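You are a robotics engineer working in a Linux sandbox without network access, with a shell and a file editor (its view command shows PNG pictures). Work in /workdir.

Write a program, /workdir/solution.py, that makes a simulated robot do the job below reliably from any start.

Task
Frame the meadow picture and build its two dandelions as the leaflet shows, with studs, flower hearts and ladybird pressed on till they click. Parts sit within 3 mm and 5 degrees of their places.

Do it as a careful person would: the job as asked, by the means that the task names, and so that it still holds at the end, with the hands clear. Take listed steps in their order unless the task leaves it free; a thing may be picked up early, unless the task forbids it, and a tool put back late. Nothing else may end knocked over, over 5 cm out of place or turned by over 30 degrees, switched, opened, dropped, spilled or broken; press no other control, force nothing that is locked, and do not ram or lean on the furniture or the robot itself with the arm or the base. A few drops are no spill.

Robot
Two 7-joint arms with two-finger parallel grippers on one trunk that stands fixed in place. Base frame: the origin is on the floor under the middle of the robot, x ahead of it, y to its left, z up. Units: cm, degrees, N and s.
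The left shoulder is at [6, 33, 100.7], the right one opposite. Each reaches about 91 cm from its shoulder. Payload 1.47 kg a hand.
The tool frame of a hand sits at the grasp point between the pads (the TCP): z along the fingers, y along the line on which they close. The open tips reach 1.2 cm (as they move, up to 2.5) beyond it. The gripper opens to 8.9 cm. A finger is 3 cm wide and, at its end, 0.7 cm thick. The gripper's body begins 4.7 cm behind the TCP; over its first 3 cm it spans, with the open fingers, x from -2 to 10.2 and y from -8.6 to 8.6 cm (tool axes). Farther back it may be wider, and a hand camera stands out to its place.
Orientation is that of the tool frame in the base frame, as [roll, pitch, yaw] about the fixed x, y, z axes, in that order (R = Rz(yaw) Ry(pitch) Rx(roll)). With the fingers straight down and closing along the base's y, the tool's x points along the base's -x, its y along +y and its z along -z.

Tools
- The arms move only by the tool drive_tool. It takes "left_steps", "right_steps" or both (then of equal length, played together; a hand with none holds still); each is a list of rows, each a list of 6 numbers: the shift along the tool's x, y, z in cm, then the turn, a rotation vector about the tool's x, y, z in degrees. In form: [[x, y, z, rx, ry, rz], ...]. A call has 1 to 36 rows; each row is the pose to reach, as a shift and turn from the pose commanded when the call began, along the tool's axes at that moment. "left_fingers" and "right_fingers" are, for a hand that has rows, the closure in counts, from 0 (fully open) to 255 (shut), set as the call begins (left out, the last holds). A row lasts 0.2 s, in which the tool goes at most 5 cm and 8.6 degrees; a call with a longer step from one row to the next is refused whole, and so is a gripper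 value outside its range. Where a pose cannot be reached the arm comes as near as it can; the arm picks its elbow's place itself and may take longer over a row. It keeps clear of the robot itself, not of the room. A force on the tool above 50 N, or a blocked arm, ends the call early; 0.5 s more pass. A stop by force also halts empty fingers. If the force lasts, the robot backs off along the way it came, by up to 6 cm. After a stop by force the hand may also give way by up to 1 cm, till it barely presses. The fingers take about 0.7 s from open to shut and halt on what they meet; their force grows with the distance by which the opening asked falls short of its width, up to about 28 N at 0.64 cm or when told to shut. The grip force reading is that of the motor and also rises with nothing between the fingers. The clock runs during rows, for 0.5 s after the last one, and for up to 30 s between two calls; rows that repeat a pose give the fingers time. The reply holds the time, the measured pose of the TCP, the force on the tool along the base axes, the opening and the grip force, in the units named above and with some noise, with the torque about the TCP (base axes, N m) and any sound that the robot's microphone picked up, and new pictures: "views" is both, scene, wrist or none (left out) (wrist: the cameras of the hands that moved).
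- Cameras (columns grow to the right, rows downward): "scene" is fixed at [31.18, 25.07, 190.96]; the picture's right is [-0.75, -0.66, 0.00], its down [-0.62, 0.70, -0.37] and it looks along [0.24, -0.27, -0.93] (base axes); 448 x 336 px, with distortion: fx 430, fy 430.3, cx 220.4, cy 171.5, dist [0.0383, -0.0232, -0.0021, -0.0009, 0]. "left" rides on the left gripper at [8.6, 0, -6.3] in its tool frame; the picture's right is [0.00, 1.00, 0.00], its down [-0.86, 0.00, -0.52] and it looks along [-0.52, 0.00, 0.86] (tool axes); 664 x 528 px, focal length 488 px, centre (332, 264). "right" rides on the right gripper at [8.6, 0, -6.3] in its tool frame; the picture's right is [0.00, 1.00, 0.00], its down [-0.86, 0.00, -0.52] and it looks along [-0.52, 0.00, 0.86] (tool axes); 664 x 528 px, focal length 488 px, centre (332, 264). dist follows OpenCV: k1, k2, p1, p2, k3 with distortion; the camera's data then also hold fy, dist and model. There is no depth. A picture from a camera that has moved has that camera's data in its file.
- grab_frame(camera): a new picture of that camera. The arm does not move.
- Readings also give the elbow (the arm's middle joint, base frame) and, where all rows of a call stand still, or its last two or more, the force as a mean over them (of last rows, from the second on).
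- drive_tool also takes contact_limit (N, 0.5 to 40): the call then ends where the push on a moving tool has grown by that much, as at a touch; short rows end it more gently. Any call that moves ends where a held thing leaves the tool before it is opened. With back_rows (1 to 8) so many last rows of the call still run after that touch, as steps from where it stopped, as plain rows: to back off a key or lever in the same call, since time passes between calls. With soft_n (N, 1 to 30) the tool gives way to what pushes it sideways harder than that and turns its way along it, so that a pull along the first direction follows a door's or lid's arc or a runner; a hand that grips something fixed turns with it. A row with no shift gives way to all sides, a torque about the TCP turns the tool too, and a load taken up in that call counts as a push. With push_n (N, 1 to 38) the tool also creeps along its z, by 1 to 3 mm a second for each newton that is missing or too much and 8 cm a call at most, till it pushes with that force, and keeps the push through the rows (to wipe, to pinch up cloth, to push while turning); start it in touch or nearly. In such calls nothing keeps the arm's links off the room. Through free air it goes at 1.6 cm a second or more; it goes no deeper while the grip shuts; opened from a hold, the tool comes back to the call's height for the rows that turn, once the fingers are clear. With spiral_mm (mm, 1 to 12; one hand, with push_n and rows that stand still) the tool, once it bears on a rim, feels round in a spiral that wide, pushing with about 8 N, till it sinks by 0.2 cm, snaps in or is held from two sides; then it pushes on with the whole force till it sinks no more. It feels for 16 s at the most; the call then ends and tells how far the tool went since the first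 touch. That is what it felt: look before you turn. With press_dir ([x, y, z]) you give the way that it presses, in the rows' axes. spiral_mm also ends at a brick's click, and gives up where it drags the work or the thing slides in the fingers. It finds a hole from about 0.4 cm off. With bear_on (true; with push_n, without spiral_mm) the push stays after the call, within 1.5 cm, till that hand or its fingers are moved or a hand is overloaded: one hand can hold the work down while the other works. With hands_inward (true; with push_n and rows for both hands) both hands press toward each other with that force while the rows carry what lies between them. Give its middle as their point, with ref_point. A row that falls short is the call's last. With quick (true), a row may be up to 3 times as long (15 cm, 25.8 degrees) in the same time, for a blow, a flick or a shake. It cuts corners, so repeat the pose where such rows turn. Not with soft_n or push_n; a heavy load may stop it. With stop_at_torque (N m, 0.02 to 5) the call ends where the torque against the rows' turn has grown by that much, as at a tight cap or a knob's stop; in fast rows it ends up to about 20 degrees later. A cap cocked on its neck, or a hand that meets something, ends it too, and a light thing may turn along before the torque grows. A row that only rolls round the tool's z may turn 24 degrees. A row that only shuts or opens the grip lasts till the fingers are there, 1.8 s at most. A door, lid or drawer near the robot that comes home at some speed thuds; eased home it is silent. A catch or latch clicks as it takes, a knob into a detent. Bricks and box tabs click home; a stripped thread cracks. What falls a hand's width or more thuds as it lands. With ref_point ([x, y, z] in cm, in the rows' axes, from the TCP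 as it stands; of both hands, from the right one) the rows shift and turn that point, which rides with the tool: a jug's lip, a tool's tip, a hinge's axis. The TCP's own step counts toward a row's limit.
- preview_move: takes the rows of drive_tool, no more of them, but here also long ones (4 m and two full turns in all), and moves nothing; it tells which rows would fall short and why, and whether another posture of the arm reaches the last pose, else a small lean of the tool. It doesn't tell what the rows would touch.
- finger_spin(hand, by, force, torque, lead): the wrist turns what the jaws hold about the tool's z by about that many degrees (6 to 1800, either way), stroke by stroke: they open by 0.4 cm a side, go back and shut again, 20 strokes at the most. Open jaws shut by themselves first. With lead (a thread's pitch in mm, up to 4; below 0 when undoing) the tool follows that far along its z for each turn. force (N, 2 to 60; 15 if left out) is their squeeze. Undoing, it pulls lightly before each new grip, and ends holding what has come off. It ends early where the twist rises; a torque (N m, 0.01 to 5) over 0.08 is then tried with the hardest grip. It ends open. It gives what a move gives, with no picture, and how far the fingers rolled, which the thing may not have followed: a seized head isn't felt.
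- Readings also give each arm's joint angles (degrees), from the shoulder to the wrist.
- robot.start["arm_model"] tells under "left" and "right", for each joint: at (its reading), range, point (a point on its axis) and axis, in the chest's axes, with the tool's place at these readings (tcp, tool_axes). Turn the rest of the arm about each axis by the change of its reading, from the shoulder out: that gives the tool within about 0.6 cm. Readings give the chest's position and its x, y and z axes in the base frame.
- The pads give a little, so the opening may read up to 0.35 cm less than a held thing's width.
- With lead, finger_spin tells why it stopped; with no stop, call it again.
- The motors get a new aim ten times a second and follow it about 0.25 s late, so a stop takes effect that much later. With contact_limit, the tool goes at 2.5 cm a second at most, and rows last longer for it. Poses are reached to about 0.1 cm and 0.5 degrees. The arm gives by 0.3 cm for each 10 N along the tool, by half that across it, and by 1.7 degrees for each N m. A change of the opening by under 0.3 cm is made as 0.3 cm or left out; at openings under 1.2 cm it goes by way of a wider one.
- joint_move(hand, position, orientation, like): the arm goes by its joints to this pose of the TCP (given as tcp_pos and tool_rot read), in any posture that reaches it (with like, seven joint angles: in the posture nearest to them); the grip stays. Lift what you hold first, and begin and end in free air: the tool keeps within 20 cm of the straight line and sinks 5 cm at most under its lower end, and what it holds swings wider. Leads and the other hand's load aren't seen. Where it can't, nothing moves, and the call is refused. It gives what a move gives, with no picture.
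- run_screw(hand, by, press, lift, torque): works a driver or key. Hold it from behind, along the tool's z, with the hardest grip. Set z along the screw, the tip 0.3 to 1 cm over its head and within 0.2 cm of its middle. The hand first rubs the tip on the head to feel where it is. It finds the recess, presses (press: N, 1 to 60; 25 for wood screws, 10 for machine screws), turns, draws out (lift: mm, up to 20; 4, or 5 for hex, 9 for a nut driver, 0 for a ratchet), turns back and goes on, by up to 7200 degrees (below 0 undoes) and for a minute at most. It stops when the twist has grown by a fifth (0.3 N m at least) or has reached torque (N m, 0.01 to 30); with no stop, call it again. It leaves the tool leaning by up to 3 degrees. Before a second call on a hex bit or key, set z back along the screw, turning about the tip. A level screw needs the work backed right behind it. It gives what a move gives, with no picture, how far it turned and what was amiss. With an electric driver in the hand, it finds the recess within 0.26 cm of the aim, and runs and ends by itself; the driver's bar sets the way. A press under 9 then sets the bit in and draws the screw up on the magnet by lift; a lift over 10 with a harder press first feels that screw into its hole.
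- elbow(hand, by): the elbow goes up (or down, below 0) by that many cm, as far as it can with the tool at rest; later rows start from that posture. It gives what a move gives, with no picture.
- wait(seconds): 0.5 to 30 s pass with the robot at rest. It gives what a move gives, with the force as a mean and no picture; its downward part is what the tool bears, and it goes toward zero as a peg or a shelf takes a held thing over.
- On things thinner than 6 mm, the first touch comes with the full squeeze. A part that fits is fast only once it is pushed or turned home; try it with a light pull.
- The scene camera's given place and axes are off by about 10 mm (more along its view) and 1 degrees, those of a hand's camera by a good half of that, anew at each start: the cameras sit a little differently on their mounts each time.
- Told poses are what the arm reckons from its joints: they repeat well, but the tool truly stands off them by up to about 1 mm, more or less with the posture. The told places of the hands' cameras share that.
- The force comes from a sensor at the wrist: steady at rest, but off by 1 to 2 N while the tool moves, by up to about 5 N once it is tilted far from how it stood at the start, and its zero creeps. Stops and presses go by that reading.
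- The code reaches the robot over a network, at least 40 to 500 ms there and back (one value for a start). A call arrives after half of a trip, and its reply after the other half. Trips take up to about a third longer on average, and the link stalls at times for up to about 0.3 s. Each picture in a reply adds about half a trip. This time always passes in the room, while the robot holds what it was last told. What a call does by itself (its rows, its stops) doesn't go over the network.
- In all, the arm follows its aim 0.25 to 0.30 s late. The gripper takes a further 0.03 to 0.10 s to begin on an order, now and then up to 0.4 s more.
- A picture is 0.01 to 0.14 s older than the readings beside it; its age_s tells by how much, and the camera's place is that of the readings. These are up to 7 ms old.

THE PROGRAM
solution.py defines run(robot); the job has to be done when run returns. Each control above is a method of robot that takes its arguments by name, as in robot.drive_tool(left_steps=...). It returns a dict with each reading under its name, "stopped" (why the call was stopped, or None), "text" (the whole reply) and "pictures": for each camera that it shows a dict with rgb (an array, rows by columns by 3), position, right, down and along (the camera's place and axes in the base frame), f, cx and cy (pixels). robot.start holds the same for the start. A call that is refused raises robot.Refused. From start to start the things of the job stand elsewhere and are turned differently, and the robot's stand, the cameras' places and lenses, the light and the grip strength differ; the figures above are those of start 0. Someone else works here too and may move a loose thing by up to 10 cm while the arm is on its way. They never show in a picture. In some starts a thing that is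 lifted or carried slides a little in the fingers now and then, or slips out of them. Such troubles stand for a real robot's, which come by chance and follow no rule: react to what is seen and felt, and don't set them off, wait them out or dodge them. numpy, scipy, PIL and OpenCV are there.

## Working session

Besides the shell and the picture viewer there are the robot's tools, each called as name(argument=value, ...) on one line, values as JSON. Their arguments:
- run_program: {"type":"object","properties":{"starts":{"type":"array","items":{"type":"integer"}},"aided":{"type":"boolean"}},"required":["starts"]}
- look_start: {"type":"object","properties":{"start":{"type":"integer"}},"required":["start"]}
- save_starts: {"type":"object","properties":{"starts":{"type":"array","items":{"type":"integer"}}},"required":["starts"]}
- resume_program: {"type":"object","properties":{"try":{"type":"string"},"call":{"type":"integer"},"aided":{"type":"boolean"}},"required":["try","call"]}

Start 0 reads:
t: 0.0
left_tcp_pos: [34.31, 61.41, 108.97]
left_tool_rot: [179.9, 0.1, -179.9]
left_ft_force: [0.0, 0.0, 0.0]
left_wrist_torque: [0.0, 0.0, 0.0]
left_width: 8.88
left_grasp_force: 0.1
left_joint angles: [-37.2, -15.2, -6.8, 112.5, -1.8, 82.4, 136.6]
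left_elbow: [3.5, 31.9, 130.29]
right_tcp_pos: [36.43, -14.32, 108.42]
right_tool_rot: [-180.0, 0.0, -180.0]
right_ft_force: [0.0, 0.0, 0.0]
right_wrist_torque: [0.0, 0.0, 0.0]
right_width: 8.88
right_grasp_force: 0.0
right_joint angles: [35.4, -23.5, -3.0, 120.5, -1.2, 82.9, -147.2]
right_elbow: [0.6, -37.19, 129.72]
chest position: [-0.02, 0.01, 100.69]
chest axes: [[1.0, 0.0, 0.0], [0.0, 1.0, 0.0], [0.0, 0.0, 1.0]]
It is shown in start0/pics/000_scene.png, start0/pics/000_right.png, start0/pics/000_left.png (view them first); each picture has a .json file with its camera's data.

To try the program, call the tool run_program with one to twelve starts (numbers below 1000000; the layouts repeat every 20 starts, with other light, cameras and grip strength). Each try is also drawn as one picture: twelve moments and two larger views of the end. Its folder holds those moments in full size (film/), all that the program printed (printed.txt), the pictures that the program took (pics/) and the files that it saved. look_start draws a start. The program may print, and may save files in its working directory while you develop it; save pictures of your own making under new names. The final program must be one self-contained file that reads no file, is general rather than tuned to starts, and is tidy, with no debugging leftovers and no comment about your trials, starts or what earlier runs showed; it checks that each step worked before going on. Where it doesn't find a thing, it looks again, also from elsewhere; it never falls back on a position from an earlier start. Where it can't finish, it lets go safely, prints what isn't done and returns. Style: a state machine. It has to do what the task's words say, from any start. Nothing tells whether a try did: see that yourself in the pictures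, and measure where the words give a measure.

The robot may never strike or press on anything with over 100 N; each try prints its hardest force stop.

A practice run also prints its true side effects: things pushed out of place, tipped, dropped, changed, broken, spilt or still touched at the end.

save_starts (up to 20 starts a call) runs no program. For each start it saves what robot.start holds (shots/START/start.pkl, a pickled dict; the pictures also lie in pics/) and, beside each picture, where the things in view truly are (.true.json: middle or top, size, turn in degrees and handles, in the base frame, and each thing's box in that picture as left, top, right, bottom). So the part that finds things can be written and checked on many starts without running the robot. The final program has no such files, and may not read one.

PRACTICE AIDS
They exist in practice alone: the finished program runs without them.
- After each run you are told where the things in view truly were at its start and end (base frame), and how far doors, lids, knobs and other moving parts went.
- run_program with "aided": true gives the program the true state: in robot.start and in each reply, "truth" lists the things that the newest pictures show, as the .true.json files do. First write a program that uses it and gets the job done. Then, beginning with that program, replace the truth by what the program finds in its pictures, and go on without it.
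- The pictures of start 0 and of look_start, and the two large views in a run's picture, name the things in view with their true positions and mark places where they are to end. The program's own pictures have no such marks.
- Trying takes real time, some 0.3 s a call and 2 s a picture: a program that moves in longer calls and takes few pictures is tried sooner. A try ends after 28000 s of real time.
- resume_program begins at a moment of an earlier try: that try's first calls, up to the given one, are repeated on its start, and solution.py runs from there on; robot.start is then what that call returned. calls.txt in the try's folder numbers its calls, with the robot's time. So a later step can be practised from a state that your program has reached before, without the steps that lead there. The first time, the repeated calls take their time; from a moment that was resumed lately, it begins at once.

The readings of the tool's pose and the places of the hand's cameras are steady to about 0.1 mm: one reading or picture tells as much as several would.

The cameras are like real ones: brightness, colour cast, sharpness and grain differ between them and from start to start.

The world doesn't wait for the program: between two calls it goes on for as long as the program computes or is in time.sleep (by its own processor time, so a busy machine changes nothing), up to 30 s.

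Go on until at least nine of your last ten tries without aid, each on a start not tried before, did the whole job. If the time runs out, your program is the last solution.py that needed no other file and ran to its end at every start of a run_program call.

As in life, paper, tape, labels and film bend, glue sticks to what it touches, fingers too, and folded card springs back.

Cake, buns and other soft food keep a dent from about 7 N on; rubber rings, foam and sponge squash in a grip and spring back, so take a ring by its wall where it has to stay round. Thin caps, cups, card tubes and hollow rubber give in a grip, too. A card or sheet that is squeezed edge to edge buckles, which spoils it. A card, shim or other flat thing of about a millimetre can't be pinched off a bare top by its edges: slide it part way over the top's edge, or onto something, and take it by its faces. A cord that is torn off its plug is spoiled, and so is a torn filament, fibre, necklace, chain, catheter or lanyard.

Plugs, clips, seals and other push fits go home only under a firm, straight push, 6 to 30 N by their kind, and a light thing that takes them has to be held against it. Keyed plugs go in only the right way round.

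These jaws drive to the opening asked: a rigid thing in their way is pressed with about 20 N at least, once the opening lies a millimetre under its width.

```bash
cd /workdir && ls -laR . | head -50 && nproc && free -g && python3 -c "import cv2, numpy, scipy; print(cv2.__version__, numpy.__version__, scipy.__version__)"
```

```text
.:
total 16
drwxr-xr-x  4 agent agent 4096 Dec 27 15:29 .
drwxr-xr-x 22 root  root  4096 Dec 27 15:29 ..
drwxr-xr-x  2 agent agent 4096 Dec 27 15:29 pics
drwxr-xr-x  3 agent agent 4096 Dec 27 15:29 start0

./pics:
total 8
drwxr-xr-x 2 agent agent 4096 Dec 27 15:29 .
drwxr-xr-x 4 agent agent 4096 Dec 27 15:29 ..

./start0:
total 12
drwxr-xr-x 3 agent agent 4096 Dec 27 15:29 .
drwxr-xr-x 4 agent agent 4096 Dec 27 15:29 ..
drwxr-xr-x 2 agent agent 4096 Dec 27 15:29 pics

./start0/pics:
total 988
drwxr-xr-x 2 agent agent   4096 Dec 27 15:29 .
drwxr-xr-x 3 agent agent   4096 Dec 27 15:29 ..
-rw-r--r-- 1 agent agent    192 Jan  1  1970 000_left.json
-rw-r--r-- 1 agent agent 364259 Jan  1  1970 000_left.png
-rw-r--r-- 1 agent agent    192 Jan  1  1970 000_right.json
-rw-r--r-- 1 agent agent 388079 Jan  1  1970 000_right.png
-rw-r--r-- 1 agent agent    277 Jan  1  1970 000_scene.json
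-rw-r--r-- 1 agent agent 233859 Jan  1  1970 000_scene.png
2
               total        used        free      shared  buff/cache   available
Mem:               3           0           3           0           0           3
Swap:              0           0           0
4.12.0 2.3.5 1.16.1
```

View /workdir/start0/pics/000_scene.png

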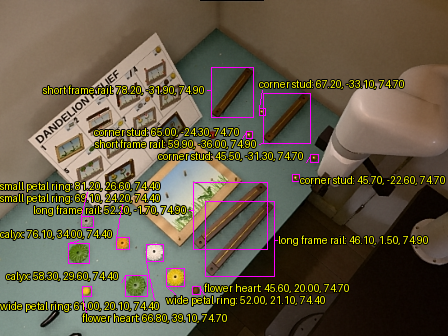

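View /workdir/start0/pics/000_right.png

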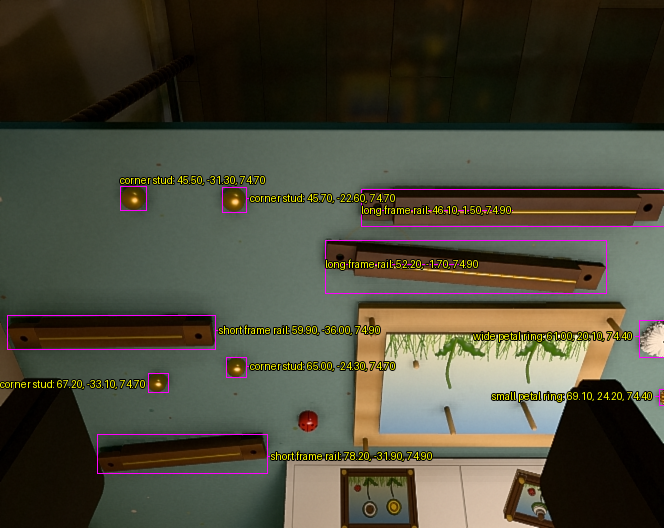

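View /workdir/start0/pics/000_left.png

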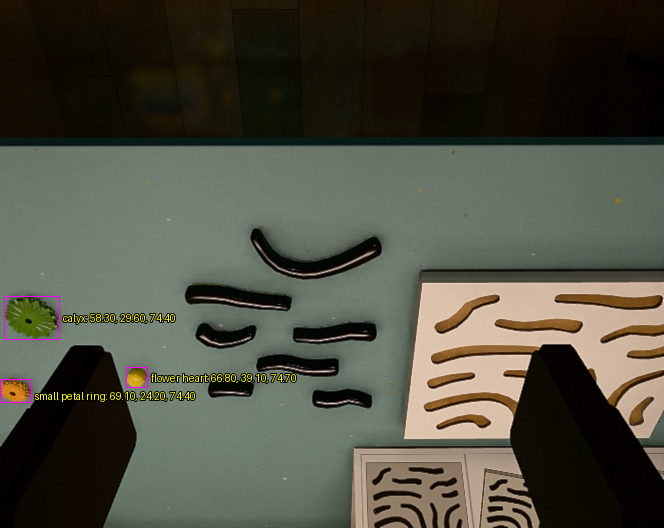

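save_starts(starts=[0,1,2,3,4,5,6,7,8,9,10,11,12,13,14,15,16,17,18,19])

```text
shots/0: start.pkl, pics/000_scene.true.json, pics/000_right.true.json, pics/000_left.true.json
shots/1: start.pkl, pics/000_scene.true.json, pics/000_right.true.json, pics/000_left.true.json
shots/2: start.pkl, pics/000_scene.true.json, pics/000_right.true.json, pics/000_left.true.json
shots/3: start.pkl, pics/000_scene.true.json, pics/000_right.true.json, pics/000_left.true.json
shots/4: start.pkl, pics/000_scene.true.json, pics/000_right.true.json, pics/000_left.true.json
shots/5: start.pkl, pics/000_scene.true.json, pics/000_right.true.json, pics/000_left.true.json
shots/6: start.pkl, pics/000_scene.true.json, pics/000_right.true.json, pics/000_left.true.json
shots/7: start.pkl, pics/000_scene.true.json, pics/000_right.true.json, pics/000_left.true.json
shots/8: start.pkl, pics/000_scene.true.json, pics/000_right.true.json, pics/000_left.true.json
shots/9: start.pkl, pics/000_scene.true.json, pics/000_right.true.json, pics/000_left.true.json
shots/10: start.pkl, pics/000_scene.true.json, pics/000_right.true.json, pics/000_left.true.json
shots/11: start.pkl, pics/000_scene.true.json, pics/000_right.true.json, pics/000_left.true.json
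shots/12: start.pkl, pics/000_scene.true.json, pics/000_right.true.json, pics/000_left.true.json
shots/13: start.pkl, pics/000_scene.true.json, pics/000_right.true.json, pics/000_left.true.json
shots/14: start.pkl, pics/000_scene.true.json, pics/000_right.true.json, pics/000_left.true.json
shots/15: start.pkl, pics/000_scene.true.json, pics/000_right.true.json, pics/000_left.true.json
shots/16: start.pkl, pics/000_scene.true.json, pics/000_right.true.json, pics/000_left.true.json
shots/17: start.pkl, pics/000_scene.true.json, pics/000_right.true.json, pics/000_left.true.json
shots/18: start.pkl, pics/000_scene.true.json, pics/000_right.true.json, pics/000_left.true.json
shots/19: start.pkl, pics/000_scene.true.json, pics/000_right.true.json, pics/000_left.true.json
```

```bash
cd /workdir && cat start0/pics/*.json; ls -R shots | head -40
```

```text
{"position": [25.66, 61.21, 115.36], "right": [-0.0013, 1.0, 0.002], "down": [0.8546, 0.0001, 0.5193], "along": [0.5193, 0.0024, -0.8546], "f": 488.1, "cx": 332.0, "cy": 264.0, "age_s": 0.043}{"position": [27.9, -14.26, 114.71], "right": [0.0004, 1.0, -0.0], "down": [0.8556, -0.0003, 0.5176], "along": [0.5176, -0.0002, -0.8556], "f": 488.1, "cx": 332.0, "cy": 264.0, "age_s": 0.036}{"position": [31.18, 25.07, 190.96], "right": [-0.7474, -0.6643, 0.0], "down": [-0.6185, 0.6958, -0.3652], "along": [0.2426, -0.2729, -0.9309], "f": 430.0, "cx": 220.4, "cy": 171.5, "fy": 430.3, "dist": [0.0383, -0.0232, -0.0021, -0.0009, 0], "model": "radial", "age_s": 0.042}shots:
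0
1
10
11
12
13
14
15
16
17
18
19
2
3
4
5
6
7
8
9

shots/0:
pics
start.pkl

shots/0/pics:
000_left.json
000_left.png
000_left.true.json
000_right.json
000_right.png
000_right.true.json
000_scene.json
000_scene.png
000_scene.true.json

shots/1:
pics
start.pkl
```

```bash
cd /workdir && python3 -c "
import pickle, json
s=pickle.load(open('shots/0/start.pkl','rb'))
for k,v in s.items():
    if k=='pictures':
        for c,p in v.items(): print(c,{a:(b if a!='rgb' else b.shape) for a,b in p.items()})
    else: print(k,':',v)
"; cat shots/0/pics/000_scene.true.json; echo; cat shots/0/pics/000_right.true.json
```

```text
stopped : None
text : t: 0.0
left_tcp_pos: [34.31, 61.41, 108.97]
left_tool_rot: [179.9, 0.1, -179.9]
left_ft_force: [0.0, 0.0, 0.0]
left_wrist_torque: [0.0, 0.0, 0.0]
left_width: 8.88
left_grasp_force: 0.1
left_joint angles: [-37.2, -15.2, -6.8, 112.5, -1.8, 82.4, 136.6]
left_elbow: [3.5, 31.9, 130.29]
right_tcp_pos: [36.43, -14.32, 108.42]
right_tool_rot: [-180.0, 0.0, -180.0]
right_ft_force: [0.0, 0.0, 0.0]
right_wrist_torque: [0.0, 0.0, 0.0]
right_width: 8.88
right_grasp_force: 0.0
right_joint angles: [35.4, -23.5, -3.0, 120.5, -1.2, 82.9, -147.2]
right_elbow: [0.6, -37.19, 129.72]
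chest position: [-0.02, 0.01, 100.69]
chest axes: [[1.0, 0.0, 0.0], [0.0, 1.0, 0.0], [0.0, 0.0, 1.0]]
t : 0.0
left_tcp_pos : [34.31, 61.41, 108.97]
left_tool_rot : [179.9, 0.1, -179.9]
left_ft_force : [0.0, 0.0, 0.0]
left_wrist_torque : [0.0, 0.0, 0.0]
left_width : 8.88
left_grasp_force : 0.1
left_joint angles : [-37.2, -15.2, -6.8, 112.5, -1.8, 82.4, 136.6]
left_elbow : [3.5, 31.9, 130.29]
right_tcp_pos : [36.43, -14.32, 108.42]
right_tool_rot : [-180.0, 0.0, -180.0]
right_ft_force : [0.0, 0.0, 0.0]
right_wrist_torque : [0.0, 0.0, 0.0]
right_width : 8.88
right_grasp_force : 0.0
right_joint angles : [35.4, -23.5, -3.0, 120.5, -1.2, 82.9, -147.2]
right_elbow : [0.6, -37.19, 129.72]
chest position : [-0.02, 0.01, 100.69]
chest axes : [[1.0, 0.0, 0.0], [0.0, 1.0, 0.0], [0.0, 0.0, 1.0]]
scene {'position': array([ 31.18,  25.07, 190.96]), 'right': array([-0.7474, -0.6643,  0.    ]), 'down': array([-0.6185,  0.6958, -0.3652]), 'along': array([ 0.2426, -0.2729, -0.9309]), 'f': 430.0, 'cx': 220.4, 'cy': 171.5, 'fy': 430.3, 'dist': array([ 0.0383, -0.0232, -0.0021, -0.0009,  0.    ]), 'model': 'radial', 'age_s': 0.042, 'rgb': (336, 448, 3)}
right {'position': array([ 27.9 , -14.26, 114.71]), 'right': array([ 4.e-04,  1.e+00, -0.e+00]), 'down': array([ 8.556e-01, -3.000e-04,  5.176e-01]), 'along': array([ 5.176e-01, -2.000e-04, -8.556e-01]), 'f': 488.1, 'cx': 332.0, 'cy': 264.0, 'age_s': 0.036, 'rgb': (528, 664, 3)}
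left {'position': array([ 25.66,  61.21, 115.36]), 'right': array([-0.0013,  1.    ,  0.002 ]), 'down': array([8.546e-01, 1.000e-04, 5.193e-01]), 'along': array([ 0.5193,  0.0024, -0.8546]), 'f': 488.1, 'cx': 332.0, 'cy': 264.0, 'age_s': 0.043, 'rgb': (528, 664, 3)}
arm_model : {'left': {'at': [-37.17, -15.17, -6.76, 112.45, -1.77, 82.45, 136.62], 'range': [[-175.0, 175.0], [-116.0, 118.0], [-175.0, 175.0], [-3.0, 181.0], [-175.0, 175.0], [-95.0, 178.0], [-175.0, 175.0]], 'point': [[6.0, 33.0, 0.0], [6.0, 33.0, 0.0], [-0.11, 28.37, 28.28], [3.53, 31.9, 29.64], [28.74, 56.12, 32.92], [28.74, 56.12, 32.92], [34.28, 61.37, 23.25]], 'axis': [[0.0, 0.0, -1.0], [-0.6041, 0.7969, 0.0], [0.2085, 0.1581, -0.9652], [-0.6904, 0.7227, -0.0308], [-0.7198, -0.6822, 0.1285], [-0.6879, 0.7258, -0.0001], [-0.0022, -0.002, 1.0]], 'slides': [False, False, False, False, False, False, False], 'tcp': [34.31, 61.4, 8.27], 'tool_axes': [[-1.0, -0.0015, -0.0022], [-0.0015, 1.0, 0.0019], [0.0022, 0.002, -1.0]]}, 'right': {'at': [35.39, -23.45, -3.03, 120.52, -1.23, 82.92, -147.23], 'range': [[-175.0, 175.0], [-116.0, 118.0], [-175.0, 175.0], [-3.0, 181.0], [-175.0, 175.0], [-95.0, 178.0], [-175.0, 175.0]], 'point': [[6.0, -33.0, 0.0], [6.0, -33.0, 0.0], [-3.51, -39.75, 26.88], [0.58, -37.2, 28.97], [30.05, -18.42, 32.43], [30.05, -18.42, 32.43], [36.44, -14.31, 22.72]], 'axis': [[0.0, 0.0, 1.0], [-0.5792, 0.8152, 0.0], [-0.3245, -0.2305, 0.9174], [-0.5388, 0.8422, 0.0211], [0.8345, 0.537, -0.1235], [-0.5412, 0.8409, -0.0003], [0.0, -0.0003, -1.0]], 'slides': [False, False, False, False, False, False, False], 'tcp': [36.44, -14.32, 7.74], 'tool_axes': [[-1.0, 0.0001, 0.0], [0.0001, 1.0, -0.0003], [0.0, -0.0003, -1.0]]}}
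{"time_s": 0.0, "things": [{"name": "long frame rail", "centre": [46.1, 1.5, 74.9], "size": [26.0, 2.6, 1.8], "yaw": -90.0, "tilt": 0, "foot_top_z": [74.0, 75.8], "box": [205, 201, 274, 276]}, {"name": "short frame rail", "centre": [78.2, -31.9, 74.9], "size": [20.0, 2.6, 1.8], "yaw": 98.0, "tilt": 0, "foot_top_z": [74.0, 75.8], "box": [211, 67, 253, 117]}, {"name": "long frame rail", "centre": [52.2, -1.7, 74.9], "size": [26.0, 2.6, 1.8], "yaw": -95.0, "tilt": 0, "foot_top_z": [74.0, 75.8], "box": [193, 182, 267, 249]}, {"name": "short frame rail", "centre": [59.9, -36.0, 74.9], "size": [20.0, 2.6, 1.8], "yaw": 91.0, "tilt": 0, "foot_top_z": [74.0, 75.8], "box": [263, 93, 310, 143]}, {"name": "calyx", "centre": [58.3, 29.6, 74.4], "size": [5.5, 5.5, 0.9], "yaw": -48.0, "tilt": 0, "foot_top_z": [74.0, 74.9], "box": [125, 275, 147, 296]}, {"name": "wide petal ring", "centre": [52.0, 21.1, 74.4], "size": [4.7, 4.7, 0.9], "yaw": -24.0, "tilt": 0, "foot_top_z": [74.0, 74.9], "box": [166, 268, 184, 286]}, {"name": "small petal ring", "centre": [69.1, 24.2, 74.4], "size": [3.3, 3.3, 0.9], "yaw": 82.0, "tilt": 0, "foot_top_z": [74.0, 74.9], "box": [116, 237, 129, 249]}, {"name": "calyx", "centre": [76.1, 34.0, 74.4], "size": [5.5, 5.5, 0.9], "yaw": 49.0, "tilt": 0, "foot_top_z": [74.0, 74.9], "box": [68, 243, 89, 263]}, {"name": "wide petal ring", "centre": [61.0, 20.1, 74.4], "size": [4.7, 4.7, 0.9], "yaw": -55.0, "tilt": 0, "foot_top_z": [74.0, 74.9], "box": [146, 244, 163, 261]}, {"name": "small petal ring", "centre": [81.2, 26.6, 74.4], "size": [3.3, 3.3, 0.9], "yaw": -8.0, "tilt": 0, "foot_top_z": [74.0, 74.9], "box": [81, 216, 93, 227]}, {"name": "corner stud", "centre": [65.0, -24.3, 74.7], "size": [1.9, 1.9, 1.4], "yaw": -154.0, "tilt": 0, "foot_top_z": [74.0, 75.4], "box":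 [246, 131, 252, 138]}, {"name": "corner stud", "centre": [45.5, -31.3, 74.7], "size": [1.9, 1.9, 1.4], "yaw": -47.0, "tilt": 0, "foot_top_z": [74.0, 75.4], "box": [310, 154, 318, 162]}, {"name": "corner stud", "centre": [45.7, -22.6, 74.7], "size": [1.9, 1.9, 1.4], "yaw": -114.0, "tilt": 0, "foot_top_z": [74.0, 75.4], "box": [292, 174, 299, 181]}, {"name": "corner stud", "centre": [67.2, -33.1, 74.7], "size": [1.9, 1.9, 1.4], "yaw": 20.0, "tilt": 0, "foot_top_z": [74.0, 75.4], "box": [259, 108, 265, 115]}, {"name": "flower heart", "centre": [66.8, 39.1, 74.7], "size": [2.0, 2.0, 1.5], "yaw": -75.0, "tilt": 0, "foot_top_z": [74.0, 75.5], "box": [82, 286, 91, 296]}, {"name": "flower heart", "centre": [45.6, 20.0, 74.7], "size": [2.0, 2.0, 1.5], "yaw": 61.0, "tilt": 0, "foot_top_z": [74.0, 75.5], "box": [192, 286, 200, 294]}]}
{"time_s": 0.0, "things": [{"name": "long frame rail", "centre": [46.1, 1.5, 74.9], "size": [26.0, 2.6, 1.8], "yaw": -90.0, "tilt": 0, "foot_top_z": [74.0, 75.8], "box": [361, 189, 664, 226]}, {"name": "short frame rail", "centre": [78.2, -31.9, 74.9], "size": [20.0, 2.6, 1.8], "yaw": 98.0, "tilt": 0, "foot_top_z": [74.0, 75.8], "box": [97, 434, 267, 473]}, {"name": "long frame rail", "centre": [52.2, -1.7, 74.9], "size": [26.0, 2.6, 1.8], "yaw": -95.0, "tilt": 0, "foot_top_z": [74.0, 75.8], "box": [325, 240, 606, 293]}, {"name": "short frame rail", "centre": [59.9, -36.0, 74.9], "size": [20.0, 2.6, 1.8], "yaw": 91.0, "tilt": 0, "foot_top_z": [74.0, 75.8], "box": [7, 315, 215, 349]}, {"name": "calyx", "centre": [58.3, 29.6, 74.4], "size": [5.5, 5.5, 0.9], "yaw": -48.0, "tilt": 0, "foot_top_z": [74.0, 74.9]}, {"name": "wide petal ring", "centre": [52.0, 21.1, 74.4], "size": [4.7, 4.7, 0.9], "yaw": -24.0, "tilt": 0, "foot_top_z": [74.0, 74.9]}, {"name":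 "small petal ring", "centre": [69.1, 24.2, 74.4], "size": [3.3, 3.3, 0.9], "yaw": 82.0, "tilt": 0, "foot_top_z": [74.0, 74.9], "box": [659, 389, 664, 405]}, {"name": "calyx", "centre": [76.1, 34.0, 74.4], "size": [5.5, 5.5, 0.9], "yaw": 49.0, "tilt": 0, "foot_top_z": [74.0, 74.9]}, {"name": "wide petal ring", "centre": [61.0, 20.1, 74.4], "size": [4.7, 4.7, 0.9], "yaw": -55.0, "tilt": 0, "foot_top_z": [74.0, 74.9], "box": [639, 320, 664, 357]}, {"name": "small petal ring", "centre": [81.2, 26.6, 74.4], "size": [3.3, 3.3, 0.9], "yaw": -8.0, "tilt": 0, "foot_top_z": [74.0, 74.9]}, {"name": "corner stud", "centre": [65.0, -24.3, 74.7], "size": [1.9, 1.9, 1.4], "yaw": -154.0, "tilt": 0, "foot_top_z": [74.0, 75.4], "box": [226, 357, 246, 377]}, {"name": "corner stud", "centre": [45.5, -31.3, 74.7], "size": [1.9, 1.9, 1.4], "yaw": -47.0, "tilt": 0, "foot_top_z": [74.0, 75.4], "box": [120, 186, 146, 210]}, {"name": "corner stud", "centre": [45.7, -22.6, 74.7], "size": [1.9, 1.9, 1.4], "yaw": -114.0, "tilt": 0, "foot_top_z": [74.0, 75.4], "box": [222, 187, 246, 212]}, {"name": "corner stud", "centre": [67.2, -33.1, 74.7], "size": [1.9, 1.9, 1.4], "yaw": 20.0, "tilt": 0, "foot_top_z": [74.0, 75.4], "box": [148, 373, 168, 392]}, {"name": "flower heart", "centre": [66.8, 39.1, 74.7], "size": [2.0, 2.0, 1.5], "yaw": -75.0, "tilt": 0, "foot_top_z": [74.0, 75.5]}, {"name": "flower heart", "centre": [45.6, 20.0, 74.7], "size": [2.0, 2.0, 1.5], "yaw": 61.0, "tilt": 0, "foot_top_z": [74.0, 75.5]}]}
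```

```bash
cd /workdir && mkdir -p v && python3 -c "
import cv2, numpy as np
for g in range(4):
    ims=[]
    for i in range(g*5,g*5+5):
        s=cv2.imread(f'shots/{i}/pics/000_scene.png'); s=cv2.resize(s,(704,528),interpolation=cv2.INTER_CUBIC)
        l=cv2.imread(f'shots/{i}/pics/000_left.png'); r=cv2.imread(f'shots/{i}/pics/000_right.png')
        row=np.hstack([s,r,l]); cv2.putText(row,str(i),(10,40),0,1.3,(0,0,255),3)
        ims.append(row)
    cv2.imwrite(f'v/all{g}.png',cv2.resize(np.vstack(ims),None,fx=0.75,fy=0.75,interpolation=cv2.INTER_AREA))
s=cv2.imread('shots/0/pics/000_scene.png'); cv2.imwrite('v/s0.png',cv2.resize(s,None,fx=3,fy=3,interpolation=cv2.INTER_CUBIC))
"
```

```text
(no output)
```

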